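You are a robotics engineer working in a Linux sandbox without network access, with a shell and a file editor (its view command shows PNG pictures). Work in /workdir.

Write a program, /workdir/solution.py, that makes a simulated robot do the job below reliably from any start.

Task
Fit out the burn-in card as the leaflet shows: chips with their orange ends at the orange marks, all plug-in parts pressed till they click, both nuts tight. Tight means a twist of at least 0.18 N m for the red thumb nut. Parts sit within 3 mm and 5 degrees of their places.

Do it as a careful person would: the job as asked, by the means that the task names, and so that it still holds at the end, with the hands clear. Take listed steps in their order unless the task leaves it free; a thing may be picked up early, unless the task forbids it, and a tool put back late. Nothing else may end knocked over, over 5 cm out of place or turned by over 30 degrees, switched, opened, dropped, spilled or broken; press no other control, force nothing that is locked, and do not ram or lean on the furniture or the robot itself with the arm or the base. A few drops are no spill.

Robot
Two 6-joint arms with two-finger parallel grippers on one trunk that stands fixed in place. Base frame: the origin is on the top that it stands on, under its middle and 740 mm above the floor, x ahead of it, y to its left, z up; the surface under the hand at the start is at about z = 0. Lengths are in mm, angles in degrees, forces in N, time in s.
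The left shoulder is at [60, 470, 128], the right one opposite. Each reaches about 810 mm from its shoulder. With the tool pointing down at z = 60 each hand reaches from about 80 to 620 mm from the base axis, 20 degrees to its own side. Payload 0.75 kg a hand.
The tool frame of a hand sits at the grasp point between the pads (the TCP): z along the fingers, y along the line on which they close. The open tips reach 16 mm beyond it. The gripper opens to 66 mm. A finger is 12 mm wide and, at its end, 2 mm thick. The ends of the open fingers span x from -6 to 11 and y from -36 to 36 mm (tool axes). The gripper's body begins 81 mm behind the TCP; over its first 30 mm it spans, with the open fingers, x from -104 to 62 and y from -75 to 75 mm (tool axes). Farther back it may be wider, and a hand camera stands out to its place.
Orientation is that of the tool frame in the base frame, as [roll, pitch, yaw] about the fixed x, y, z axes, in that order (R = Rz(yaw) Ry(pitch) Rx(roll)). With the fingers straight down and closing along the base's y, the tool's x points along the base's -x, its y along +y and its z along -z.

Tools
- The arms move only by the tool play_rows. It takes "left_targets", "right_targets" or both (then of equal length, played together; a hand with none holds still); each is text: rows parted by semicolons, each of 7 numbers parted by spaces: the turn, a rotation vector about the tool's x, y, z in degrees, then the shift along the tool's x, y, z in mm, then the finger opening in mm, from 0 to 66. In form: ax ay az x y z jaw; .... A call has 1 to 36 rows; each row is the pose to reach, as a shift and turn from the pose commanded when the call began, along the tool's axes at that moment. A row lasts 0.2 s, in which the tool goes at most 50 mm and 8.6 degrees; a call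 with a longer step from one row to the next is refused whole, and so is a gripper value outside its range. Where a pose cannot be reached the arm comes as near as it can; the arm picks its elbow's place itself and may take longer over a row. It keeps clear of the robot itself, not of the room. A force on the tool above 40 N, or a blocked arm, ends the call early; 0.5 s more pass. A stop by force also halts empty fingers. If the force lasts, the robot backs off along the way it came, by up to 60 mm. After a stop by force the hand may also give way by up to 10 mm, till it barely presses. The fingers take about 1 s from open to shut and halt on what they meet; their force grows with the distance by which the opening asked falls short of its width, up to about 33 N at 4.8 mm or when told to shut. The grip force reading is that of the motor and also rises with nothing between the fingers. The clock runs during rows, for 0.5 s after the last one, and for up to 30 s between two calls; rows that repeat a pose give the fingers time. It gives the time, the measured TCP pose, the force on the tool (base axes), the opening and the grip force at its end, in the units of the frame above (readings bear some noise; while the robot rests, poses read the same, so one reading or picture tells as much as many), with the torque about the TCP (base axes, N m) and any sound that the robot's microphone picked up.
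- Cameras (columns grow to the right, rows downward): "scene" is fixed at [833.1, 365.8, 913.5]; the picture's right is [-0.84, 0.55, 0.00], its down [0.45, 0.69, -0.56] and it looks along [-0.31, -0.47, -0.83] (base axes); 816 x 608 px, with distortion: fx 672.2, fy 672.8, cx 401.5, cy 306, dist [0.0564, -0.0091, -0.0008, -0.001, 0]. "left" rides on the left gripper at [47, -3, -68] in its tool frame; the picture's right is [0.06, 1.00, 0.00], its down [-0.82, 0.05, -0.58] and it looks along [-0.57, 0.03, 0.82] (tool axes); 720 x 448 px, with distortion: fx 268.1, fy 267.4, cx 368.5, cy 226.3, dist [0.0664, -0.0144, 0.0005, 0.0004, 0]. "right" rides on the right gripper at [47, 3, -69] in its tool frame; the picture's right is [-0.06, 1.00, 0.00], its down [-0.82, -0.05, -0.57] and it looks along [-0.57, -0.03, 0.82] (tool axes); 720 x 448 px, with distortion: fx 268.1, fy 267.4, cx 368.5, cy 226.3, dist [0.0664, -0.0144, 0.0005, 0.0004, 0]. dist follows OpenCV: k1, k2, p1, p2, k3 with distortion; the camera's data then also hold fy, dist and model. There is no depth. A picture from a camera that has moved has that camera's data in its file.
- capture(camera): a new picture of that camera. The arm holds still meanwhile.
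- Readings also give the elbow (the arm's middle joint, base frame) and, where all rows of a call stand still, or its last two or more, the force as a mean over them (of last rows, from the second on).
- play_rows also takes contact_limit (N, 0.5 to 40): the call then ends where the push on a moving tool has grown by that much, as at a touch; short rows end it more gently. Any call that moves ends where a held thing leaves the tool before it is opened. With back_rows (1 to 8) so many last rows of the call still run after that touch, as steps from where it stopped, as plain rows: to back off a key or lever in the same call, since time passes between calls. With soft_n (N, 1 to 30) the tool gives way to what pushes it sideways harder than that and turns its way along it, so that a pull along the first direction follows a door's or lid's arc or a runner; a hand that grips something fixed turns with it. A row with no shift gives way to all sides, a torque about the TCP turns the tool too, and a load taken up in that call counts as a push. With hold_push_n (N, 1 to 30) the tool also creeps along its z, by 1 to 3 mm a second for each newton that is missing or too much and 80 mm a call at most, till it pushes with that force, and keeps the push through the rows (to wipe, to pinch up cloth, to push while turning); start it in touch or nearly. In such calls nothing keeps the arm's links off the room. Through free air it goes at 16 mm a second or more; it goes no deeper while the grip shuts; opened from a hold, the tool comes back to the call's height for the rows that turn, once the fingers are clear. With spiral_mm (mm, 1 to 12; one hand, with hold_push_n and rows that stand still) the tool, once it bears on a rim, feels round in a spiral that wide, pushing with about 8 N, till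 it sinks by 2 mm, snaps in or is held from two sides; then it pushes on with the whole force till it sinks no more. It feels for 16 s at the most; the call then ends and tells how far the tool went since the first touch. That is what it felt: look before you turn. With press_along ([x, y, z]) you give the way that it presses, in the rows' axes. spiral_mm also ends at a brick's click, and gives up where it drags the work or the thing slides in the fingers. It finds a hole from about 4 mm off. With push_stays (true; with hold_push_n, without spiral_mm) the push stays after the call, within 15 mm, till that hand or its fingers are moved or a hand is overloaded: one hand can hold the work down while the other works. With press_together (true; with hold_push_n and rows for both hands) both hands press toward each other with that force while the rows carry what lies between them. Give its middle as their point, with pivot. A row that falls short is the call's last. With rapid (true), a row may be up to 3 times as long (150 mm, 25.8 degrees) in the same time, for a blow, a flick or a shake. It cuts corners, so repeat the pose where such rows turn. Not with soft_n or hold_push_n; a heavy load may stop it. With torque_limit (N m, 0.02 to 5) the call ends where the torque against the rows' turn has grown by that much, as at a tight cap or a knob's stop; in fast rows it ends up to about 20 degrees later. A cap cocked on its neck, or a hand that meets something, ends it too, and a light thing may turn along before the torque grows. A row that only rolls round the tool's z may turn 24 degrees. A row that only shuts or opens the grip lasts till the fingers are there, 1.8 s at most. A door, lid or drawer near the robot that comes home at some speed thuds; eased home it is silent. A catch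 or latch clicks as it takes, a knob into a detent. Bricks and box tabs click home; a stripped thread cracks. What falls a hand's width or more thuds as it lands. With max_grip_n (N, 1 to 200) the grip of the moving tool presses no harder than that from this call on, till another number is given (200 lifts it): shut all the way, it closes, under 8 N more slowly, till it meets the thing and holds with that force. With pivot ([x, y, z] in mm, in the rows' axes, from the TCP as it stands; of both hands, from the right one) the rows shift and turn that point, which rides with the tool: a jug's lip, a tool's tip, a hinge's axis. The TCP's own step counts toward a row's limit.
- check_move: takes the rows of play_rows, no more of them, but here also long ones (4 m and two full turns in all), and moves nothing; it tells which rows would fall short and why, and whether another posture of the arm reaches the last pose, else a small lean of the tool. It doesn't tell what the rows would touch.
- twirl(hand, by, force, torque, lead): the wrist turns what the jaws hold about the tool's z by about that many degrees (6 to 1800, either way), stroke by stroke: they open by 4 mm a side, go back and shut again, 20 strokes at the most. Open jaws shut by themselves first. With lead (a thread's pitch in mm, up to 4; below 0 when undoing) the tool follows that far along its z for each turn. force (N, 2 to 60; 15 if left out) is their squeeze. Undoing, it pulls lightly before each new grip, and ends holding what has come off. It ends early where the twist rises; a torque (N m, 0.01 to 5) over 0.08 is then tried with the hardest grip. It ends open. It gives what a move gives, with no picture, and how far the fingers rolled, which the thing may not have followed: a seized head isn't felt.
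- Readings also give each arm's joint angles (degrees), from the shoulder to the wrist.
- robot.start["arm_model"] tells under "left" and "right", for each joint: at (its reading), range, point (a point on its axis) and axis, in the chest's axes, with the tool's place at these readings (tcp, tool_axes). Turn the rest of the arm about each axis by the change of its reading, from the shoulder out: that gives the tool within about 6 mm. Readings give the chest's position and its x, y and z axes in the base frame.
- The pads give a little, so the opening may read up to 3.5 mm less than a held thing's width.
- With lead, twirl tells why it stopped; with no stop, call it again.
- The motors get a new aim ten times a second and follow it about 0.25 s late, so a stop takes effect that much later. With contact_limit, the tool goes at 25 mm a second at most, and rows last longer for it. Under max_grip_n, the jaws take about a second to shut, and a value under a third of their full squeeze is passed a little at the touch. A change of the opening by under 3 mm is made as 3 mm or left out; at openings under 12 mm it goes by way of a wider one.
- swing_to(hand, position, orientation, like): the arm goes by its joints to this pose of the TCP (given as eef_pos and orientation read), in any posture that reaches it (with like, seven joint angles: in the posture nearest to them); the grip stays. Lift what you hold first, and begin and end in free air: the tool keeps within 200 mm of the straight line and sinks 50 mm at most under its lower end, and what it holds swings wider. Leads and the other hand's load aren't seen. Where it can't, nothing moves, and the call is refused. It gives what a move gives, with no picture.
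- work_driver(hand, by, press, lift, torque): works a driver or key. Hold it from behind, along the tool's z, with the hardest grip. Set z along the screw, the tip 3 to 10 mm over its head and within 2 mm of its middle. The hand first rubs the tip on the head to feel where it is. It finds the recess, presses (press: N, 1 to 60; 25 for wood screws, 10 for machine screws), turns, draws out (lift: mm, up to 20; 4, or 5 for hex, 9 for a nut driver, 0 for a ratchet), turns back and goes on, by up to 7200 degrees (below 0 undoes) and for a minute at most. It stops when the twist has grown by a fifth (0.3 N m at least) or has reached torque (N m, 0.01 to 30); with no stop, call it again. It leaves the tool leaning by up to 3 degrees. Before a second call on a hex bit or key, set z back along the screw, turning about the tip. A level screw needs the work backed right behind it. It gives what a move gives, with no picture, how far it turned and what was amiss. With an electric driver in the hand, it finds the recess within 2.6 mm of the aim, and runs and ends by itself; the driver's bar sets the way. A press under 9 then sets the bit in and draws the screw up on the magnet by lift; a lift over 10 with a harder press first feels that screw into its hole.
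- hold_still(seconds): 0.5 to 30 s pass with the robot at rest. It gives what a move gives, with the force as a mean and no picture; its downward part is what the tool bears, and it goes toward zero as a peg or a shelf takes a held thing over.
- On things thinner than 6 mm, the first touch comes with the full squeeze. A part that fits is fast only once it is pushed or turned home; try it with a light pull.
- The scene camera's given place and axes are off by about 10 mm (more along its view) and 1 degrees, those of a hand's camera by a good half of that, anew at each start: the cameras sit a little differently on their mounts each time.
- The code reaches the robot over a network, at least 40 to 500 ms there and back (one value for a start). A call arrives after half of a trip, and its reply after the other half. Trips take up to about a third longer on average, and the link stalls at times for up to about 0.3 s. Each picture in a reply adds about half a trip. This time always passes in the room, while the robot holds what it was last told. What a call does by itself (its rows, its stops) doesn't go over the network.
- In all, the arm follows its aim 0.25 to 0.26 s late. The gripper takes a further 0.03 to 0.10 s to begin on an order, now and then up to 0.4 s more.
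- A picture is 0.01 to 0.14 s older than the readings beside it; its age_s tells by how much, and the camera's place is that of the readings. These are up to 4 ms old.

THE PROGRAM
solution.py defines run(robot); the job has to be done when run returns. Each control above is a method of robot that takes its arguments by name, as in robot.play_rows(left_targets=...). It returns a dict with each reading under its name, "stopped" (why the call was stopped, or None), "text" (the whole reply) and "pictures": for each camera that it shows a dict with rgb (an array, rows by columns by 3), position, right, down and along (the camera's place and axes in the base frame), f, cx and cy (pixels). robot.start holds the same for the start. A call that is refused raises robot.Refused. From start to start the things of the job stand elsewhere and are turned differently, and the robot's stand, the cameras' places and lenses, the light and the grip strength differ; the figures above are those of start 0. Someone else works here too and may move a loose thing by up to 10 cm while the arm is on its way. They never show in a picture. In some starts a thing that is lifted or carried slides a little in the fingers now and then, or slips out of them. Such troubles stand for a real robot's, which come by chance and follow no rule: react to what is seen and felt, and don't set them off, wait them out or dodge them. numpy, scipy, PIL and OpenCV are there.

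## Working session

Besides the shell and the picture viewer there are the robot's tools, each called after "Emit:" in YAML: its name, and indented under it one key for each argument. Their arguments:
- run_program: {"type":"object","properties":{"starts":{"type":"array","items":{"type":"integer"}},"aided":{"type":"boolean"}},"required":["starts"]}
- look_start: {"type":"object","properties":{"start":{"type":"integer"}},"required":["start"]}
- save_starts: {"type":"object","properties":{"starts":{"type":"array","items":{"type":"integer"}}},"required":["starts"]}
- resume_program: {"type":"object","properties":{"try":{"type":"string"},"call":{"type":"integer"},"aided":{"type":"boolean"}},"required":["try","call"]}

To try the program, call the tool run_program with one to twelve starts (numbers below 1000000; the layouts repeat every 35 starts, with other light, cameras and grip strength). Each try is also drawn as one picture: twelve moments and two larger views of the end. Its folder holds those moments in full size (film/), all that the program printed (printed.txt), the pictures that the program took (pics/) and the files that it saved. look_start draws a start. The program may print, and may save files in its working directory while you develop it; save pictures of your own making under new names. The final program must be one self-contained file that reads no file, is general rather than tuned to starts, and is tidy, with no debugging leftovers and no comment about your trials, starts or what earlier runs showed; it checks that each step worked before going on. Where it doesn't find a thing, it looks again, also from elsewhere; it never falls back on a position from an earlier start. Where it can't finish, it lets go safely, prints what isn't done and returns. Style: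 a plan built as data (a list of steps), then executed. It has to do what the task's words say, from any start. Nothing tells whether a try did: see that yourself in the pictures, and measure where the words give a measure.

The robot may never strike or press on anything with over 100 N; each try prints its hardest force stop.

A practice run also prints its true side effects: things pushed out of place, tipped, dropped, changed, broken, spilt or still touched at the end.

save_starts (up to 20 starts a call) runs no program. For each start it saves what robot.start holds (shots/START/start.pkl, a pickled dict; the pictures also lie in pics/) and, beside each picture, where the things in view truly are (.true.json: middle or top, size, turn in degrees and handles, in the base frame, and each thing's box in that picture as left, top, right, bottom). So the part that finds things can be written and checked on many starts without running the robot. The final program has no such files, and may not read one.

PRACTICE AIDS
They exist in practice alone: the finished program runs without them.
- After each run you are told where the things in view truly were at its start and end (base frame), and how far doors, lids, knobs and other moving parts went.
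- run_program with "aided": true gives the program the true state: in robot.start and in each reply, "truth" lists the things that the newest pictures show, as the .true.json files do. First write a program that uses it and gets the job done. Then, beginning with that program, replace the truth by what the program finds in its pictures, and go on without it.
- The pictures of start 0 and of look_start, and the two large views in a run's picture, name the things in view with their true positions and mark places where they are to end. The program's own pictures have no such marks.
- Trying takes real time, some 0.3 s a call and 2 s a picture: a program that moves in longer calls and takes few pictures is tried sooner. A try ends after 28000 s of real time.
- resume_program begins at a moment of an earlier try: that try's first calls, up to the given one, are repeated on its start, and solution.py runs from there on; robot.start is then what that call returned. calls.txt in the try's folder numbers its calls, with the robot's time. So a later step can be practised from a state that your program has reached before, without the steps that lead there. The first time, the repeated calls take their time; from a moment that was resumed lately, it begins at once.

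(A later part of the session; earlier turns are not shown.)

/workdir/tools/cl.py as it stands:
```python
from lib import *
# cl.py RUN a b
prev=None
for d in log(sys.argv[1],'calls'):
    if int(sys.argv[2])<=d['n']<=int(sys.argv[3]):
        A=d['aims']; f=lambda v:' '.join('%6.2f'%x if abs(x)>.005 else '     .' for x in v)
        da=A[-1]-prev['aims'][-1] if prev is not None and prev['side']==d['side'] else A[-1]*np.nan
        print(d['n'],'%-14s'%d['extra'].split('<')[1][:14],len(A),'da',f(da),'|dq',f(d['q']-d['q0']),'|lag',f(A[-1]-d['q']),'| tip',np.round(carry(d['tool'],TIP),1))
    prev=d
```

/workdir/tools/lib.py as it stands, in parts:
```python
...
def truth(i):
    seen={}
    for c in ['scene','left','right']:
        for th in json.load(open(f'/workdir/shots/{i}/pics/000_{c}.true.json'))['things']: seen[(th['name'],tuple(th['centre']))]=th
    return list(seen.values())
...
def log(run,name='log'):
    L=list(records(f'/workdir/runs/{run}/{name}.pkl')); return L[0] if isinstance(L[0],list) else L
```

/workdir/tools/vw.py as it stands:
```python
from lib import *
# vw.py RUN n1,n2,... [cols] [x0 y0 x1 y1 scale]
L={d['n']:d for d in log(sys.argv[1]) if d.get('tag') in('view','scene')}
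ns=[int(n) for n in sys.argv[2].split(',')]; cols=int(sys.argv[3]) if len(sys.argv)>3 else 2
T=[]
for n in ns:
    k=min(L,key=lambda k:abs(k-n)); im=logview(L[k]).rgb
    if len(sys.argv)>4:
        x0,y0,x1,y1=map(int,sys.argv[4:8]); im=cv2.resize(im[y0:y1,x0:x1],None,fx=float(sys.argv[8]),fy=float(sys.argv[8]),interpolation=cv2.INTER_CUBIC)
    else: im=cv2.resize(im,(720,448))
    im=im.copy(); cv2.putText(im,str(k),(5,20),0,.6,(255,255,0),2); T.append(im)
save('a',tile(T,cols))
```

```bash
cd /workdir && tail -30 runs/021_start1/trace.txt | cut -c1-200; cd tools; python3 cl.py 021_start1 0 20 | cut -c1-230; cd ..; tail -22 runs/021_start3/trace.txt | cut -c1-160
```

```text
19 40s MISHAP the left arm did not get where it was sent
19 40s == recover
19 40s == calibrate left arm
19 40s MISHAP the left arm cannot reach that far
19 40s == recover
19 40s == calibrate left arm
19 40s MISHAP the left arm cannot reach that far
19 40s == recover
19 40s == calibrate right arm
19 40s MISHAP the left arm cannot reach that far
19 40s == recover
19 40s == calibrate right arm
19 40s MISHAP the left arm cannot reach that far
19 40s == recover
19 40s == calibrate right arm
19 40s MISHAP the left arm cannot reach that far
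Traceback (most recent call last):
  File "solution.py", line 2377, in run
    bench.use(None)
    ~~~~~~~~~^^^^^^
  File "solution.py", line 1517, in use
    arm.travel(PARKED[arm.side], self.space())
    ~~~~~~~~~~^^^^^^^^^^^^^^^^^^^^^^^^^^^^^^^^
  File "solution.py", line 962, in travel
    self.follow(np.linspace(self.q, path[0] - SHOULDER, 3), 20.)
    ~~~~~~~~~~~^^^^^^^^^^^^^^^^^^^^^^^^^^^^^^^^^^^^^^^^^^^^^^^^^
  File "solution.py", line 841, in follow
    raise Mishap(f"the {self.side} arm cannot reach that far")
<run_path>.Mishap: the left arm cannot reach that far
19 40s == end
2 travel         14 da      .      .      .      .      .      . |dq  79.12 -41.09  41.77   0.23  -0.62  54.06 |lag   0.02  -0.47  -0.33  -0.19  -0.07  -0.21 | tip [292.6 580.  291.8]
4 travel         11 da      .      .      .      .      .      . |dq -66.78 -24.88  17.72   0.03   8.08 -41.33 |lag  -0.20  -0.62   0.02  -0.05  -0.37  -0.32 | tip [ 292.1 -577.5  292.8]
6 travel         24 da      .      .      .      .      .      . |dq -89.68  64.68 -62.83  23.85 -12.36  95.81 |lag   0.18   0.74  -3.35   0.12   0.90   0.49 | tip [399.5 -30.9 180.4]
8 travel         8 da  13.80 -46.24  71.20 -19.30 -58.84  55.47 |dq  13.91 -44.18  68.13 -19.20 -57.61  56.24 |lag   0.07  -1.32  -0.28   0.03  -0.33  -0.27 | tip [378.3  57.3 221. ]
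10 travel         5 da  -0.04  27.61 -38.63  -2.45  30.04  -7.00 |dq   0.23  26.68 -38.02  -2.43  29.50  -6.78 |lag  -0.20  -0.39  -0.90   0.01   0.21  -0.49 | tip [430.5  -4.3 181.8]
13 travel         40 da  34.04  25.96 -29.21 -63.54  32.75 -262.16 |dq  33.72  25.79 -28.77 -62.91  32.60 -262.08 |lag   0.13  -0.22  -1.34  -0.62   0.37  -0.58 | tip [532.5 104.7 179.4]
15 travel         10 da -16.65 -55.18  83.39  -1.41 -68.78 -35.65 |dq -16.17 -53.59  82.11  -3.19 -68.17 -34.46 |lag  -0.35  -1.81  -0.06   1.16  -0.25  -1.77 | tip [408.5 114.4 183.2]
17 travel         14 da -32.82  21.38 -48.47  82.91  37.82  -4.28 |dq -33.31  20.12 -47.84  83.95  37.75  -6.37 |lag   0.14  -0.55  -0.69   0.12  -0.17   0.32 | tip [330.2 -38.8 226.8]
19 travel         6 da  18.02  32.49 -42.93 -27.01  22.35  -3.30 |dq  18.25  36.66 -51.06 -26.65  26.28  -3.10 |lag  -0.10  -4.72   7.45  -0.24  -4.11   0.12 | tip [449.9 -38.9 129. ]
  File "solution.py", line 2370, in run
    step.action(bench, step)
    ~~~~~~~~~~~^^^^^^^^^^^^^
  File "solution.py", line 2058, in lay_on
    arm, seat = fetch(bench, step.kind, step.seat)
                ~~~~~^^^^^^^^^^^^^^^^^^^^^^^^^^^^^
  File "solution.py", line 1929, in fetch
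    inspect(bench, part)
    ~~~~~~~^^^^^^^^^^^^^
  File "solution.py", line 1740, in inspect
    part.pose = fit_part(bare, kind, part.pose, [3, 3, 2, 3, 3, 4]).pose
                ~~~~~~~~^^^^^^^^^^^^^^^^^^^^^^^^^^^^^^^^^^^^^^^^^^^
  File "solution.py", line 1185, in fit_part
    rough = fit_edges([view.tinted(kind.colour) for view in views], kind.silhouette, pose, spread, coarse, least=8.)
  File "solution.py", line 340, in fit_edges
    edges = model(carry(inv(pose), view.eye)).moved(pose)
                        ~~~^^^^^^
  File "solution.py", line 71, in inv
    out = np.zeros(pose.shape) + np.eye(4)
                   ^^^^^^^^^^
AttributeError: 'NoneType' object has no attribute 'shape'
242 389s == end
```

```bash
cd /workdir && grep -v "hold \[\|card \[\|heard" runs/021_start0/trace.txt | awk '$1>=480' | cut -c1-190
```

```text
484 868s   note what=pick error=[ 0.  -0.1  0.3  0.  -0.7 -0.2] depth=9.5
494 885s   down error=[-0.7  0.6 -0.8 -0.1  0.1  0.1] left=-0.8
499 894s move thumb nut [324.4 -34.6  10. ] z [-0.  0.  1.] right w29 [-3.3  0.  -2.4] 10>10 c0.5 final
510 917s   note what=pick error=[ 0.5  0.4 -0.4  0.7 -0.3 -0.2] depth=9.3
525 940s   line hop=(0, 0) error=[-0.1  0.2  1.4  0.1 -0.3  0.3]
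528 945s   touch below=0.5 error=[ 2.1  1.  -0.5  0.2 -0.6  0.3]
529 945s   touch below=0.5 corner=0.1 error=[ 2.1  1.  -0.5  0.2 -0.6  0.3] clicked=False
540 962s   line hop=(0, 0) error=[ 0.2 -0.1  2.4  0.   0.3 -0.3]
544 970s   touch below=9.8 error=[-0.5  0.4 -9.8 -0.5  1.8 -0.2]
545 970s   touch below=9.8 corner=9.0 error=[-0.5  0.4 -9.8 -0.5  1.8 -0.2] clicked=False
548 975s   note what=laid left=0.3 error=[-0.3  0.4 -0.6 -0.8  3.2 -0.1]
552 981s   off error=[ 0.1  0.6 -0.5  0.1  0.1 -1. ]
552 981s == thumb nut at S2
555 988s move thumb nut [526.2 231.6  18. ] z [-0.  0.  1.] left w29 [ 2.7 -1.5 -1.6] 25>25 c0.9 final
564 1006s   note what=pick error=[ 0.8  1.4 -0.3 -0.2 -0.1 -0.3] depth=9.6
587 1041s   line hop=(0, 0) error=[ 0.6 -0.8  1.7  0.2 -0.7 -0.4]
589 1045s   touch below=14.6 error=[ -0.3   0.7 -14.6   1.6   0.3  -0.2]
590 1045s   touch below=14.6 corner=14.2 error=[ -0.3   0.7 -14.6   1.6   0.3  -0.2] clicked=False
592 1049s   note what=laid left=-1.3 error=[-0.4  0.6 -1.7  1.6 -0.  -0. ]
596 1054s   off error=[-0.1 -0.1 -0.6 -0.   0.  -1.8]
596 1054s == run the nut at S1 down
599 1069s   note what=stance side=right q=[  26.6   13.1   98.7    0.6   68.6 -160. ] lean=0.0
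610 1087s   note what=stroke width=27.4 error=[-0.5  0.3  0.1]
617 1103s   note what=stroke width=27.6 error=[-2.1  0.2 -0.8]
626 1122s   note what=stroke width=27.7 error=[ 1.   0.3 -2.4]
636 1143s   note what=stroke width=27.7 error=[-0.6  0.1 -0.6]
651 1170s   note what=stroke width=27.7 error=[-1.6 -0.  -1.2]
667 1200s   note what=stroke width=27.7 error=[ 0.7  0.1 -2.9]
671 1208s == run the nut at S2 down
674 1219s   note what=stance side=right q=[  49.1   44.1   47.3    0.7   89.  -160. ] lean=0.0
684 1238s   note what=stroke width=28.6 error=[ 1.5  0.1 -0.6]
694 1258s   note what=stroke width=27.4 error=[-0.8 -0.2 -2.3]
703 1277s   note what=stroke width=27.9 error=[ 1.8  0.5 -2. ]
719 1308s   note what=stroke width=27.7 error=[ 0.4  0.2 -1.4]
729 1328s   note what=stroke width=27.6 error=[ 0.4  0.  -0.3]
740 1349s   note what=stroke width=27.9 error=[-0.2 -0.3 -0.6]
744 1358s == tighten the nut at S2
747 1369s   note what=stance side=right q=[  49.1   44.1   47.3    0.7   89.  -160. ] lean=0.0
779 1414s   note what=twists twists=[0.0, 0.1, 0.11, 0.15, 0.06, 0.09, 0.11, 0.07, 0.06, 0.14, 0.06, 0.11, 0.12, 0.07, 0.13, 0.15, 0.33, 0.26] error=[-0.2 -1.  -2. ]
788 1429s   note what=twists twists=[0.0, 0.5] error=[-1.1 -0.3  0. ]
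792 1434s   off error=[-0.4 -0.2 -0.9  0.1 -0.3 -0. ]
792 1434s == tighten the nut at S1
794 1438s   note what=stance side=right q=[  26.6   13.1   98.7    0.6   68.6 -160. ] lean=0.0
838 1496s   note what=twists twists=[0.0, 0.16, 0.2, 0.19, 0.23, 0.21, 0.25, 0.25, 0.25, 0.25, 0.27, 0.19, 0.26, 0.24, 0.19, 0.31, 0.26, 0.28, 0.28, 0.29, 0.23, 0.28, 0.26, 0.27, 0.28, 0.23,
842 1501s   off error=[-0.3 -0.2 -0.6 -0.   0.1  0.1]
842 1501s == retighten the nut at S2
845 1511s   note what=stance side=right q=[  49.1   44.1   47.3    0.7   89.  -160. ] lean=0.0
862 1539s   note what=twists twists=[0.0, 0.47] error=[ 2.1  0.2 -1.1]
866 1544s   off error=[-0.5 -0.2 -1.   0.1 -0.1 -0. ]
866 1544s == retighten the nut at S1
868 1547s   note what=stance side=right q=[  26.6   13.1   98.7    0.6   68.6 -160. ] lean=0.0
884 1573s   note what=twists twists=[0.0, 0.74] error=[ 2.5 -0.3  0.6]
888 1578s   off error=[-0.   0.  -0.2  0.1 -0.2  0.2]
888 1578s == yellow load module at R1
890 1580s   label kind=yellow load module sharpness=[1.4 0.  0.  1.2] contrast=[20.  0.  0.  1.]
890 1580s move yellow load module [ 399.5 -438.7   22. ] z [ 0. -0.  1.] right w28 [ 0.  0. -3.] 0>0 c0.1 final
904 1605s   note what=pick error=[ 1.3  1.  -0.3  0.1 -0.8  0.4] depth=17.0
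930 1643s   line hop=(0, 0) error=[-0.  -0.2  1.4  0.7 -0.3 -0.2]
933 1649s   touch below=1.0 error=[-0.3 -0.4 -1.   0.4 -0.  -0.1]
935 1650s   touch below=2.3 corner=1.9 error=[-0.2 -0.4 -2.3  0.4 -0.1 -0. ] clicked=False
936 1653s   press force=14 strayed=[-0.1  0.  -0.5] read=[-4.8 -2.9 20.8] clicked=False
937 1655s   press force=18 strayed=[-0.1  0.1 -4.3] read=[ 3.3  0.9 22.2] clicked=True
937 1655s   note what=pressed left=1.1 clicked=True
940 1659s == red load module at R2
942 1664s   label kind=red load module sharpness=[0.  1.  0.  0.7] contrast=[ 0.  1.  0. 34.]
944 1670s   label kind=red load module sharpness=[1.2 1.  0.8 0.7] contrast=[ 1.  1.  0. 34.]
946 1677s   label kind=red load module sharpness=[1.2 1.  0.8 1.4] contrast=[ 1.  1.  0. 50.]
946 1677s move red load module [ 366.2 -498.5   16.8] z [-0.8  0.5 -0. ] right w28 [-0.  0.  0.] 60>30 c2.3 final
967 1714s   note what=pick error=[ 0.2  1.  -1.6  0.9  0.4  0. ] depth=13.2
984 1743s   line hop=(0, 0) error=[ 0.9  0.3  2.3 -0.2 -0.2  0.2]
987 1748s   touch below=1.2 error=[ 0.   0.2 -1.2 -0.5  0.4  0.1]
989 1750s   touch below=1.4 corner=-1.7 error=[ 0.1  0.3 -1.4 -0.2  0.2  0.4] clicked=False
1005 1775s   line hop=(0, 0) error=[ 0.6  0.3  1.2  0.5 -0.4  0. ]
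1008 1780s   touch below=0.8 error=[ 1.3  0.  -0.8  0.5 -0.3 -0.2]
1010 1782s   touch below=0.8 corner=0.2 error=[ 1.3  0.  -0.8  0.7 -0.6 -0.1] clicked=False
1027 1808s   line hop=(1, 0) error=[-0.2  0.3  1.4  0.2 -0.2  0. ]
1030 1813s   touch below=0.9 error=[-0.3  0.7 -0.9  0.2  0.   0.1]
1032 1815s   touch below=2.9 corner=2.9 error=[-0.1  0.7 -2.9  0.4 -0.1 -0.1] clicked=False
1033 1817s   press force=14 strayed=[-0.3  0.  -0.7] read=[ 0.1  0.  19.6] clicked=False
1034 1819s   press force=18 strayed=[-0.3  0.1 -1.2] read=[ 0.7  0.6 22.7] clicked=False
1035 1821s   press force=21 strayed=[-0.1  0.1 -4. ] read=[ 3.2  1.8 24.4] clicked=True
1035 1821s   note what=pressed left=0.4 clicked=True
1038 1826s == white load module at R3
1040 1829s   label kind=white load module sharpness=[0.9 0.  0.8 0. ] contrast=[21.  0.  0.  0.]
1040 1829s move white load module [ 277.3 -474.4    8.8] z [ 0.9  0.4 -0. ] right w28 [0. 3. 2.] 30>60 c2.3 [ 387. -446.   22.]
1053 1856s   note what=pick error=[ 0.6 -0.6 -0.  -0.1 -0.4  0.2] depth=14.3
1063 1875s   down error=[-1.  -0.2  0.2  0.5  0.7 -0.5] left=0.4
1068 1882s move white load module [ 387.7 -446.9   22. ] z [ 0. -0.  1.] right w28 [ 0.  0. -3.] 0>0 c0.1 final
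1078 1902s   note what=pick error=[ 0.5 -0.2 -0.7 -0.2 -0.5  0.1] depth=16.9
1096 1932s   line hop=(0, 0) error=[ 0.1 -0.5  3.2 -0.1  0.2 -0. ]
1099 1937s   touch below=0.3 error=[-0.1 -0.1 -0.3 -0.2  0.2  0.1]
1101 1939s   touch below=2.2 corner=1.9 error=[ 0.1  0.1 -2.2 -0.1  0.2  0.1] clicked=False
1102 1941s   press force=14 strayed=[-0.2 -0.1 -1.2] read=[-9.3 -9.  18.4] clicked=False
1103 1943s   press force=18 strayed=[-0.2 -0.2 -1.5] read=[ 3.9  2.7 27.2] clicked=False
1104 1945s   press force=21 strayed=[-0.2  0.  -4.8] read=[-0.2 -0.2 25.2] clicked=True
1104 1945s   note what=pressed left=0.5 clicked=True
1107 1950s == blue load module at R4
1109 1953s   label kind=blue load module sharpness=[0.6 0.  1.  0. ] contrast=[ 1.  0. 39.  0.]
1109 1953s move blue load module [ 279.5 -394.3    8.8] z [ 0.2 -1.  -0. ] right w28 [ 0. -3.  2.] 60>30 c2.1 final
1123 1978s   note what=pick error=[ 0.8 -0.4 -1.2 -0.6  0.8 -0.5] depth=10.2
1138 2005s   line hop=(0, 0) error=[-0.1 -0.4 -0.3  0.  -0.4 -0.1]
1140 2009s   touch below=1.2 error=[-0.1 -0.1 -1.2  0.1 -0.1 -0.4]
1142 2011s   touch below=2.5 corner=2.4 error=[-0.2 -0.3 -2.5  0.3 -0.1 -0.4] clicked=False
1143 2013s   press force=14 strayed=[ 0.2  0.  -1.2] read=[ 8.5  3.7 21.9] clicked=False
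1144 2015s   press force=18 strayed=[ 0.2 -0.  -1.5] read=[ 5.6  2.3 24.2] clicked=False
1145 2016s   press force=21 strayed=[-0.1  0.2 -2.2] read=[ 5.6  3.  27.2] clicked=False
1146 2018s   press force=24 strayed=[-0.   0.2 -5.3] read=[ 3.4  3.8 28.9] clicked=True
1146 2018s   note what=pressed left=-0.5 clicked=True
1149 2023s == fuse holder at F1
1152 2031s   label kind=fuse holder sharpness=[0.  0.8 0.  0.9] contrast=[ 0. 20.  0.  1.]
1152 2031s move fuse holder [432.6 125.   14.3] z [-0.9 -0.5 -0. ] left w24 [0. 0. 6.] 45>45 c2.6 [322. -32.  13.]
1164 2052s   note what=pick error=[ 0.3 -0.8 -1.   0.   0.  -0.3] depth=9.9
1175 2071s   down error=[ 0.5 -0.4 -1.4 -0.1 -0.1  0.3] left=-1.3
1180 2078s move fuse holder [322.6 -31.9  13. ] z [-0.  0.  1.] right w24 [-0.  0. -3.] 0>0 c0.1 final
1196 2110s   note what=pick error=[-1.3 -1.  -2.8 -0.1  0.  -0.1] depth=15.9
1221 2148s   line hop=(0, 0) error=[ 0.6  0.8  3.1  0.  -0.3 -0.2]
1224 2154s   touch below=1.4 error=[ 0.3  0.  -1.4 -0.4  0.2 -0.2]
1226 2156s   touch below=2.7 corner=3.2 error=[ 0.4  0.  -2.7 -0.4  0.2 -0.2] clicked=False
1227 2158s   press force=14 strayed=[ 0.1  0.  -1.2] read=[-7.7 -3.6 17.8] clicked=False
1228 2160s   press force=18 strayed=[-0.1 -0.1 -1.9] read=[ 4.3  1.4 27.3] clicked=False
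1229 2162s   press force=21 strayed=[-0.1 -0.1 -2.3] read=[-4.8 -3.  27.5] clicked=False
1230 2163s   press force=24 strayed=[-0.3  0.  -4. ] read=[-8.6 -3.3 28.7] clicked=True
1230 2163s   note what=pressed left=-0.0 clicked=True
1233 2169s == fuse holder at F2
1236 2176s   label kind=fuse holder sharpness=[0.9 0.  0.  0.8] contrast=[16.  0.  0.  1.]
1236 2176s move fuse holder [449.5 223.7  14.3] z [ 0.3  1.  -0. ] left w24 [0. 0. 0.] 45>45 c2.4 [322. -32.  13.]
1246 2196s   note what=pick error=[ 0.1 -0.9 -1.  -0.1 -0.5 -0. ] depth=9.8
1257 2217s   down error=[-0.1 -1.8 -0.3 -0.4  0.2 -0. ] left=-0.3
1262 2225s move fuse holder [321.7 -34.2  13. ] z [-0.  0.  1.] right w13 [0. 0. 0.] 0>0 c0.1 final
1280 2262s   note what=pick error=[ 1.5  1.6  1.3  0.9 -0.6  0.1] depth=12.8
1293 2283s   line hop=(0, 0) error=[ 0.8  0.3  3.6 -0.  -0.3 -0.1]
1296 2288s   touch below=1.3 error=[-0.1 -0.  -1.3 -0.4  0.2  0.1]
1298 2290s   touch below=2.5 corner=2.4 error=[-0.5  0.2 -2.5 -0.4  0.1  0.2] clicked=False
1299 2293s   press force=14 strayed=[ 0.4 -0.1 -1.2] read=[-1.9 -0.9 17.7] clicked=False
1300 2294s   press force=18 strayed=[ 0.4 -0.1 -1.7] read=[-3.8 -1.5 21.9] clicked=False
1301 2296s   press force=21 strayed=[ 0.2 -0.  -2.1] read=[-5.5 -3.2 24.5] clicked=False
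1302 2298s   press force=24 strayed=[ 0.2 -0.2 -5.3] read=[11.5  6.1 32.2] clicked=True
1302 2298s   note what=pressed left=-0.5 clicked=True
1305 2303s == relay at K1
1308 2313s MISHAP a part is not where it was
1308 2313s == recover
1311 2319s == relay at K1
1313 2322s   label kind=relay sharpness=[1.5 0.  0.  1.2] contrast=[0. 0. 0. 7.]
1313 2322s move relay [614.1  38.2  22.8] z [-0.2  1.  -0. ] left w22 [0. 0. 2.] 60>30 c2.9 [325. -36.  15.]
1321 2338s   note what=pick error=[ 2.5 -0.8 14.8 -1.  -0.4  0.4] depth=19.3
1321 2338s MISHAP the fingers met something beside the relay
1321 2338s == recover
1322 2340s == relay at K1
1324 2344s   label kind=relay sharpness=[0.  0.  0.  1.2] contrast=[ 0.  0.  0. 13.]
1324 2344s move relay [613.7  32.1  18.8] z [-0.2  1.  -0. ] left w30 [0. 3. 0.] 60>30 c4.1 [325. -36.  15.]
1335 2365s   note what=pick error=[-1.  -0.3 -0.6 -0.   0.1  0.1] depth=12.1
1344 2383s   down error=[ 1.4 -1.9  5.  -0.6 -0.4 -0.2] left=5.1
1349 2391s move relay [332.6 -29.3  21. ] z [ 0. -0.  1.] right w30 [-0. -3. -3.] 15>15 c0.8 final
1359 2413s   note what=pick error=[ 0.8  0.2 -1.9  0.3  0.1 -0.1] depth=19.3
1374 2436s   line hop=(0, 0) error=[ 0.1 -0.1  3.3 -0.2 -0.4  0.2]
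1376 2440s   touch below=-2.1 error=[ 0.3 -0.1  2.1 -0.4 -0.5  0.2]
1378 2442s   touch below=0.0 corner=-0.5 error=[ 0.1 -0.1 -0.  -0.7 -0.8  0.3] clicked=False
1399 2475s   line hop=(0, 0) error=[ 0.4 -0.1  2.4  0.5  0.  -0.2]
1401 2479s   touch below=-2.2 error=[ 0.5  0.   2.2  0.6  0.  -0.2]
1403 2481s   touch below=0.2 corner=0.2 error=[ 0.5  0.  -0.2  0.4 -0.2  0. ] clicked=False
1407 2488s TEXT play_rows ['stopped in row 5 (right hand): the force on the tool passed its limit at 40 N (the readings are from after the stop); the commanded pose is now the measured one']
1407 2488s STOP play_rows stopped in row 5 (right hand): the force on the tool passed its limit at 40 N (the readings are from after the stop); the commanded pose is now the measured one
1407 2488s MISHAP the right arm was stopped: stopped in row 5 (right hand): the force on the tool passed its limit at 40 N (the readings are from after the stop); the commanded pose is now t
1407 2488s == recover
1422 2514s   down error=[ 0.9  1.7  4.8  1.  -0.  -0.7] left=4.8
1425 2519s == shorting plug at J1
1428 2527s   label kind=shorting plug sharpness=[0.  0.7 0.  0.9] contrast=[0. 1. 0. 0.]
1430 2533s   label kind=shorting plug sharpness=[0.  0.7 1.2 0.9] contrast=[0. 1. 2. 0.]
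1432 2536s   label kind=shorting plug sharpness=[0.  0.8 1.2 0.9] contrast=[0. 1. 2. 0.]
1434 2540s   label kind=shorting plug sharpness=[0.  0.8 1.2 0.9] contrast=[0. 1. 2. 0.]
1436 2543s   label kind=shorting plug sharpness=[0.  0.8 1.2 0.9] contrast=[0. 1. 2. 0.]
1438 2548s   label kind=shorting plug sharpness=[0.  1.6 1.2 0.9] contrast=[0. 1. 2. 0.]
1438 2548s MISHAP the top of the shorting plug is not to be made out
1438 2548s == recover
1439 2551s == shorting plug at J1
1441 2554s   label kind=shorting plug sharpness=[0.  0.8 0.8 0. ] contrast=[0. 1. 1. 0.]
1443 2559s   label kind=shorting plug sharpness=[0.  0.8 0.8 1.2] contrast=[0. 1. 1. 1.]
1445 2562s   label kind=shorting plug sharpness=[0.  0.8 0.8 1.2] contrast=[0. 1. 1. 1.]
1447 2566s   label kind=shorting plug sharpness=[0.  0.8 0.8 1.2] contrast=[0. 1. 1. 1.]
1449 2572s   label kind=shorting plug sharpness=[0.  1.2 0.8 1.2] contrast=[0. 1. 1. 1.]
1451 2576s   label kind=shorting plug sharpness=[0.  1.2 0.8 1.2] contrast=[0. 1. 1. 1.]
1451 2576s MISHAP the top of the shorting plug is not to be made out
1451 2576s == recover
1452 2579s == shorting plug at J1
1454 2582s   label kind=shorting plug sharpness=[0.  0.6 0.  1.1] contrast=[0. 1. 0. 1.]
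1456 2587s MISHAP a part is not where it was
1457 2592s == end
```

```bash
cd /workdir/tools && python3 - <<'E'
from lib import *
seen=set()
for run in ('021_start0','021_start5','021_start7'):
  for d in log(run):
    for t in d.get('truth') or []:
        if ('relay' in t['name'] or 'plug' in t['name']) and (run,t['name'],tuple(np.round(np.array(t['centre'])/4))) not in seen and t['centre'][2]<45:
            seen.add((run,t['name'],tuple(np.round(np.array(t['centre'])/4)))); print(run,d['n'],{k:v for k,v in t.items() if k!='box'})
E
python3 vw.py 021_start0 1349,1352,1362,1378,1424,1428 2
```

```text
(no output)
```

View /workdir/view/a.png

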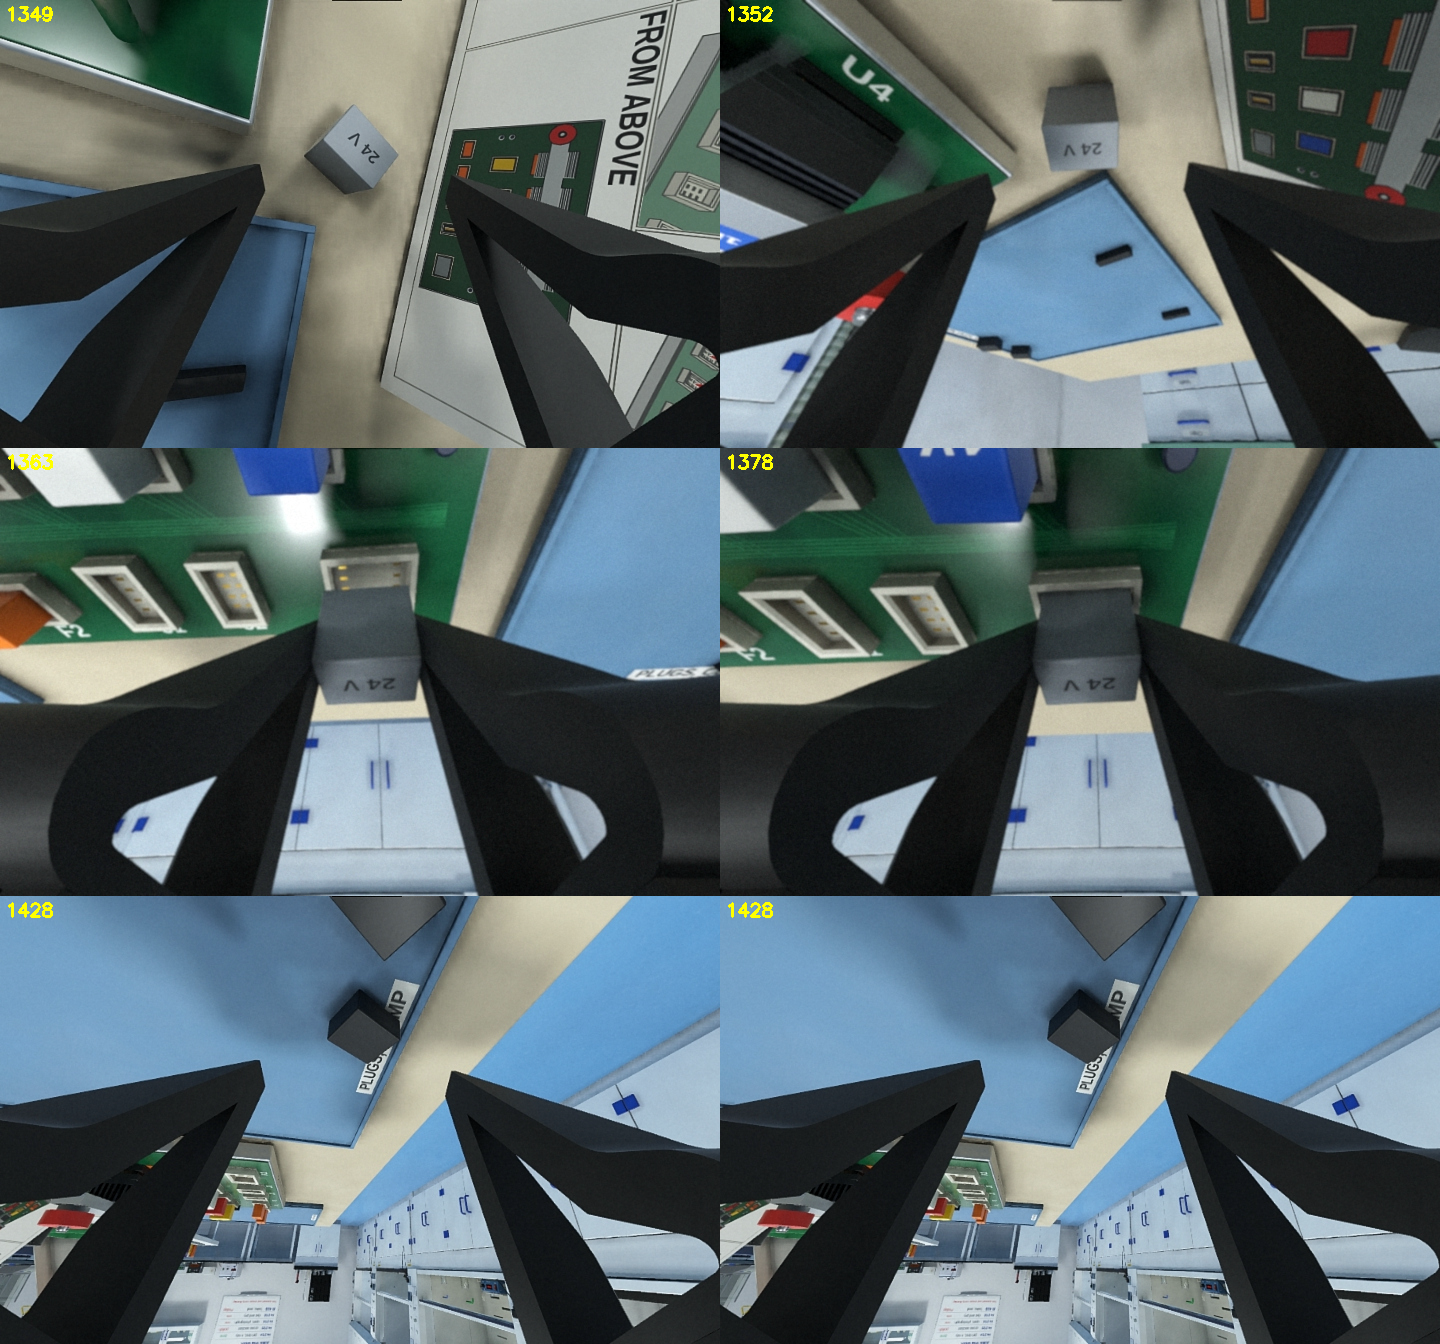

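```bash
cd /workdir/tools && python3 - <<'E'
from lib import *
import collections
S=collections.defaultdict(collections.Counter)
for i in sorted(os.listdir('/workdir/shots')):
    for t in truth(i): S[t['name']][str(t.get('size'))]+=1
for k,v in S.items(): print(k,v.most_common(3))
for run in ('021_start0','021_start5','021_start7','021_start2'):
  for d in log(run):
    for t in d.get('truth') or []:
        S[t['name']+'*'][str(t.get('size'))]+=1
for k,v in S.items():
    if k.endswith('*'): print(k,v.most_common(3))
print([t for t in truth(0) if 'fuse' in t['name']][:1])
E
ls ../runs/021_start0/ ../runs/021_start0/pics | head -30; ls ../runs/021_start0/pics | wc -l
```

```text
burn-in card [('[270.0, 190.0, 92.0]', 35)]
heat sink [('[36.0, 44.0, 28.0]', 140)]
clamp bar [('[262.0, 20.0, 10.0]', 35)]
chip carrier [('[26.0, 34.0, 15.0]', 140)]
yellow load module [('[18.0, 28.0, 28.0]', 35)]
red load module [('[18.0, 28.0, 28.0]', 35)]
white load module [('[18.0, 28.0, 28.0]', 35)]
blue load module [('[18.0, 28.0, 28.0]', 35)]
orange fuse holder [('[24.0, 13.0, 26.0]', 70)]
burn-in card* [('[270.0, 190.0, 92.0]', 868)]
heat sink* [('[36.0, 44.0, 28.0]', 3472)]
clamp bar* [('[262.0, 20.0, 10.0]', 868)]
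chip carrier* [('[26.0, 34.0, 15.0]', 3263)]
yellow load module* [('[18.0, 28.0, 28.0]', 868)]
red load module* [('[18.0, 28.0, 28.0]', 868)]
white load module* [('[18.0, 28.0, 28.0]', 868)]
blue load module* [('[18.0, 28.0, 28.0]', 868)]
orange fuse holder* [('[24.0, 13.0, 26.0]', 1736)]
black shorting plug* [('[13.0, 24.0, 26.0]', 181)]
grey relay* [('[30.0, 22.0, 34.0]', 28)]
[{'name': 'orange fuse holder', 'centre': [451.0, 219.0, 15.0], 'size': [24.0, 13.0, 26.0], 'yaw': 166.0, 'tilt': 90, 'foot_top_z': [8.0, 21.0]}]
../runs/021_start0/:
calls.pkl
calls.txt
film
film.png
log.pkl
pics
printed.txt
solution.py
states.pkl
trace.txt

../runs/021_start0/pics:
000_left.json
000_left.png
000_right.json
000_right.png
000_scene.json
000_scene.png
006_scene.json
006_scene.png
009_left.json
009_left.png
011_left.json
011_left.png
014_left.json
014_left.png
018_left.json
018_left.png
021_left.json
384
```

```bash
cd /workdir && grep -v "hold \[\|card \[\|heard\|  line\|  press\|  label\|STOP\|TEXT" runs/021_start2/trace.txt | awk '$1>=280 && $1<=1110' | cut -c1-160
```

```text
282 530s   off error=[-0.4 -0.3 -0.6 -0.4 -0.2  0.1]
282 530s == heat sink at the top of U2
284 533s move heat sink [ 484.1 -295.1   22.2] z [-0. -0.  1.] right w44 [-0.  0.  0.] 0>0 c0.1 final
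296 554s   note what=pick error=[ 0.1 -0.7  0.2 -0.1 -0.6  0.2] depth=14.2
299 560s MISHAP the right arm was stopped: stopped in row 7 (right hand): the held thing left the tool; the commanded pose is now the measured one
299 560s == recover
310 580s == heat sink at the top of U2
314 586s move heat sink [ 444.2 -155.5   20.6] z [-0.   0.4  0.9] right w44 [-0.  0.  2.] 7>30 c0.9 final
333 619s   note what=pick error=[ 0.5  0.3  0.7  0.1 -0.3  0.2] depth=19.3
358 659s   touch below=-8.2 error=[ 1.2  1.1  8.2  0.6 -0.  -0.2]
359 659s   touch below=-8.2 corner=-8.3 error=[ 1.2  1.1  8.2  0.6 -0.  -0.2] clicked=False
381 694s   touch below=-7.9 error=[ 0.6  1.7  7.9  0.7 -0.7  0.7]
382 694s   touch below=-7.9 corner=-9.9 error=[ 0.6  1.7  7.9  0.7 -0.7  0.7] clicked=False
404 729s   touch below=-5.4 error=[ 0.6  0.9  5.4 -0.2  0.2  0.2]
405 729s   touch below=-5.4 corner=-5.1 error=[ 0.6  0.9  5.4 -0.2  0.2  0.2] clicked=False
427 764s   touch below=-4.2 error=[ 0.8  2.4  4.2  1.5  1.2 -0.5]
428 764s   touch below=-4.2 corner=8.8 error=[ 0.8  2.4  4.2  1.5  1.2 -0.5] clicked=False
428 764s   note what=laid left=-3.7 error=[ 1.5  4.5 -4.7  1.9  1.2  0.4]
432 770s   off error=None
432 770s MISHAP the heat sink does not sit right
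432 770s == recover
433 773s == heat sink at the top of U2
435 775s move heat sink [387.9 -30.   14.2] z [-0. -0.  1.] NONE
452 821s   note what=pick error=[ 0.1 -0.  -0.4  0.5  0.3 -0.6] depth=13.1
462 840s   down error=[-0.4 -1.4 -0.7 -0.3  0.1  0.2] left=-0.7
465 844s MISHAP no hand can get at the heat sink
465 844s == recover
466 847s == heat sink at the top of U3
468 850s MISHAP a part is not where it was
468 850s == recover
486 894s == heat sink at the top of U3
491 910s move heat sink [ 634.2 -240.6   21.1] z [ 0.3 -0.   0.9] right w35 [-3.  0.  2.] 12>30 c0.9 final
504 934s   note what=pick error=[-2.6  0.4 -4.7  0.2  0.6 -0.2] depth=21.3
532 979s   touch below=2.2 error=[-1.1 -1.4 -2.2 -0.7  0.6  0. ]
533 979s   touch below=2.2 corner=1.5 error=[-1.1 -1.4 -2.2 -0.7  0.6  0. ] clicked=False
547 1001s   touch below=3.4 error=[-0.4  0.3 -3.4  0.   0.5  0.1]
548 1001s   touch below=3.4 corner=3.1 error=[-0.4  0.3 -3.4  0.   0.5  0.1] clicked=False
551 1007s   note what=laid left=-0.1 error=[-0.   0.  -0.2  0.   0.2 -0.1]
555 1012s   off error=None
555 1012s MISHAP the heat sink does not sit right
555 1012s == recover
560 1024s == heat sink at the top of U3
562 1028s move heat sink [394.4  17.4  46.6] z [0. 0. 1.] right w35 [ 3. -0.  2.] 15>15 c0.3 final
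572 1049s   note what=pick error=[-0.5 -0.8  1.3  0.  -0.2  0.2] depth=14.0
589 1075s   touch below=5.5 error=[ 0.1 -0.1 -5.5 -0.4  0.2  0.2]
590 1075s   touch below=5.5 corner=5.3 error=[ 0.1 -0.1 -5.5 -0.4  0.2  0.2] clicked=False
592 1079s   note what=laid left=-0.2 error=[ 0.1 -0.1 -0.3 -0.5  0.1  0.2]
596 1084s   off error=[-0.2  0.6  1.1  0.1 -0.5 -0.8]
596 1084s == heat sink at the top of U4
606 1107s move heat sink [ 326.2 -100.2   14.2] z [ 0.  0. -1.] NONE
608 1118s move heat sink [ 441.8 -395.7   22.2] z [ 0. -0.  1.] right w44 [-0. -3.  2.] 15>15 c0.3 final
618 1137s   note what=pick error=[ 0.8  0.7  0.8  0.2 -0.5  0.1] depth=13.7
642 1176s   touch below=5.0 error=[-0.2 -2.  -5.  -0.4  0.5  0.1]
643 1176s   touch below=5.0 corner=4.8 error=[-0.2 -2.  -5.  -0.4  0.5  0.1] clicked=False
646 1182s   note what=laid left=-1.4 error=[ 0.3 -1.6 -1.7 -0.2  0.5 -0. ]
650 1187s   off error=[-0.7 -0.6 -1.1 -0.3 -0.1  0.2]
650 1187s == clamp bar at the studs
655 1198s move clamp bar [358.7 296.4  20.7] z [0. 0. 1.] left w20 [0. 0. 0.] 15>15 c0.8 final
664 1215s   note what=pick error=[ 0.2 -0.2 -0.   0.1  0.   0.2] depth=7.8
685 1252s   touch below=9.0 error=[-1.6  0.7 -9.   0.9  0.6 -0.2]
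686 1252s   touch below=9.0 corner=1.0 error=[-1.6  0.7 -9.   0.9  0.6 -0.2] clicked=False
705 1283s   touch below=11.0 error=[ -0.5  -0.  -11.    0.8   0.7  -0.2]
706 1283s   touch below=11.0 corner=-0.7 error=[ -0.5  -0.  -11.    0.8   0.7  -0.2] clicked=False
732 1323s   touch below=8.0 error=[ 0.   0.9 -8.   1.   0.4 -0. ]
733 1323s   touch below=8.0 corner=-2.0 error=[ 0.   0.9 -8.   1.   0.4 -0. ] clicked=False
768 1378s   touch below=1.0 error=[ 0.4  0.  -1.   0.1  0.1  0. ]
769 1378s   touch below=1.0 corner=0.3 error=[ 0.4  0.  -1.   0.1  0.1  0. ] clicked=False
790 1411s   touch below=3.0 error=[ 0.6  0.6 -3.   0.2  0.3 -0.2]
791 1411s   touch below=3.0 corner=2.3 error=[ 0.6  0.6 -3.   0.2  0.3 -0.2] clicked=False
811 1443s   touch below=1.6 error=[ 0.2 -0.2 -1.6  0.1 -0.2 -0.1]
812 1443s   touch below=1.6 corner=0.6 error=[ 0.2 -0.2 -1.6  0.1 -0.2 -0.1] clicked=False
829 1470s   touch below=5.6 error=[-0.3  1.7 -5.6  1.   0.3  0. ]
830 1470s   touch below=5.6 corner=2.4 error=[-0.3  1.7 -5.6  1.   0.3  0. ] clicked=False
845 1495s   touch below=-2.0 error=[ 0.8 -0.   2.  -0.7 -0.4  0.4]
846 1495s   touch below=-2.0 corner=-0.8 error=[ 0.8 -0.   2.  -0.7 -0.4  0.4] clicked=False
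869 1530s   touch below=0.7 error=[ 1.4 -1.6 -0.7 -0.4 -0.8  0.1]
870 1530s   touch below=0.7 corner=-0.1 error=[ 1.4 -1.6 -0.7 -0.4 -0.8  0.1] clicked=False
881 1548s   touch below=0.7 error=[-0.2  0.1 -0.7 -0.7  0.3 -0. ]
882 1548s   touch below=0.7 corner=-0.1 error=[-0.2  0.1 -0.7 -0.7  0.3 -0. ] clicked=False
914 1597s   touch below=10.2 error=[ -0.3   1.2 -10.2   1.2   0.5  -0. ]
915 1597s   touch below=10.2 corner=7.3 error=[ -0.3   1.2 -10.2   1.2   0.5  -0. ] clicked=False
924 1612s   note what=laid left=13.0 error=[ 0.6  1.5 11.1  0.7  1.5  0. ]
943 1643s   touch below=11.6 error=[ -0.9   3.6 -11.6   0.6   1.3   0.1]
944 1643s   touch below=11.6 corner=8.6 error=[ -0.9   3.6 -11.6   0.6   1.3   0.1] clicked=False
955 1663s   note what=laid left=10.7 error=[ 0.6 -0.5  6.1  2.   1.1 -0.2]
958 1668s MISHAP the clamp bar does not go down at the studs
958 1668s == recover
972 1691s   down error=[ 1.8 -0.  -0.2 -0.2 -0.3  0.2] left=-0.2
975 1696s == clamp bar at the studs
979 1701s move clamp bar [464.2 265.4  13.3] z [ 0. -0.  1.] left w20 [0. 0. 0.] 15>15 c0.8 final
997 1731s   note what=pick error=[ 1.6  0.8  0.7 -0.1 -0.5  0. ] depth=7.2
1018 1765s   touch below=0.6 error=[ 1.8 -1.7 -0.6 -0.2 -0.1  0.2]
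1019 1765s   touch below=0.6 corner=0.6 error=[ 1.8 -1.7 -0.6 -0.2 -0.1  0.2] clicked=False
1043 1803s   touch below=11.0 error=[ -0.3   1.3 -11.    1.    0.7  -0. ]
1044 1803s   touch below=11.0 corner=8.8 error=[ -0.3   1.3 -11.    1.    0.7  -0. ] clicked=False
1057 1826s   note what=laid left=4.2 error=[ 0.4  0.2 -0.8  2.1  1.3 -0.5]
1061 1832s   off error=[ 0.4  0.3 -0.5 -0.  -0.  -0. ]
1061 1832s == thumb nut at S1
1063 1835s move thumb nut [408.8 273.1  18. ] z [ 0. -0.  1.] left w29 [-2.3  1.3 -0.8] 40>40 c1.6 final
1076 1858s   note what=pick error=[ 0.3 -0.5 -2.6 -0.5 -0.2  0.2] depth=10.0
1092 1886s   touch below=12.9 error=[  0.    0.6 -12.9   1.4   0.    0. ]
1093 1886s   touch below=12.9 corner=12.4 error=[  0.    0.6 -12.9   1.4   0.    0. ] clicked=False
1095 1890s   note what=laid left=0.6 error=[0.1 0.2 0.3 1.2 0.2 0. ]
1099 1895s   off error=[-0.3  0.5  0.4  0.   0.   1.4]
1099 1895s == thumb nut at S2
1101 1900s MISHAP a part is not where it was
1101 1900s == recover
1110 1915s == thumb nut at S2
```

```bash
cd /workdir && grep -h "twists" runs/021_start[0257]/trace.txt | sed 's/note what=twists//; s/0\././g; s/,//g' | cut -c1-230
```

```text
779 1414s    twists=[.0 .1 .11 .15 .06 .09 .11 .07 .06 .14 .06 .11 .12 .07 .13 .15 .33 .26] error=[-.2 -1.  -2. ]
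788 1429s    twists=[.0 .5] error=[-1.1 -.3  . ]
838 1496s    twists=[.0 .16 .2 .19 .23 .21 .25 .25 .25 .25 .27 .19 .26 .24 .19 .31 .26 .28 .28 .29 .23 .28 .26 .27 .28 .23 .25 .3 .3 .29 .87] error=[-.3 -.1 -1.7]
862 1539s    twists=[.0 .47] error=[ 2.1  .2 -1.1]
884 1573s    twists=[.0 .74] error=[ 2.5 -.3  .6]
1321 2314s    twists=[.0 .05 .06 .09 .1 .08 .07 .11 .04 .09 .04 .15 .21 .29 .35 .45] error=[-1.1 -.2 -.6]
1364 2382s    twists=[.0 .06 .07 .1 .17 .14 .19 .2 .27 .19 .16 .27 .27 .24 .32 .27 .23 .28 .22 .29 .31 .26 .21 .66] error=[ 1.3 -1.2 -2.3]
1380 2410s    twists=[.0 .78] error=[ .2 -.1 -.1]
1395 2441s    twists=[.0 .62] error=[ 2.3  .7 -1.6]
969 1832s    twists=[.0 .09 .09 .06 .06 .08 .06 .06 .04 .03 .07 .06 .06 .13 .24 .32 .39] error=[-.   .  -4.6]
1009 1895s    twists=[.0 .1 .1 .11 .13 .15 .15 .21 .2 .17 .2 .26 .23 .27 .24 .2 .19 .23 .28 .26 .26 .19 .21 .31 .66] error=[-.3  1.3 -.9]
1031 1937s    twists=[.0 .19 .67] error=[ .  -.1 -1.3]
1048 1965s    twists=[.0 .16 .67] error=[ 1.4 -.4  .1]
746 1443s    twists=[.0 .08 .02 .11 .06 .05 .1 .07 .13 .08 .11 .28 .43] error=[-3.4 -4.9 -8.2]
780 1499s    twists=[.0 .1 .11 .09 .1 .09 .05 .05 .05 .11 .09 .05 .1 .17 .36 .45] error=[ .7  .1 -9. ]
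816 1559s    twists=[.0 .12 .09 .06 .04 .06 .12 .08 .09 .06 .05 .05 .05 .08 .04 .07 .02] error=[-1.1  .4 -1.7]
842 1598s    twists=[.0 .08 .06 .07 .06 .04 .03 .04 .04 .04 .04 .04 .05 .04 .05 .07 .06] error=[-1.2 -.2  3. ]
863 1630s    twists=[.0 .06 .06 .11 .09 .08 .09 .04 .07 .06 .08 .08 .04 .07 .06 .09 .08] error=[-.9 -.1 -1. ]
889 1668s    twists=[.0 .12 .05 .08 .06 .05 .03 .12 .05 .09 .06 .06 .05 .09 .08 .03 .05] error=[-1.2 -.1 -5.4]
905 1696s    twists=[.0 .05 .41] error=[ -.2   1.  -1.3]
939 1754s    twists=[.0 .01 .05 .04 .09 .1 .06 .07 .03 .06 .09 .06 .07 .03 .04 .11 .23] error=[-.7  .4 -3.1]
949 1772s    twists=[.0 .4] error=[ .1 -.1 -1.9]
984 1831s    twists=[.0 .12 .11 .18 .15 .14 .22 .22 .21 .28 .25 .27 .28 .3 .27 .35 .37 .37 .4] error=[-.  -1.4 -1. ]
1005 1873s    twists=[.0 .38 .82] error=[-1.8  .6 -2. ]
```

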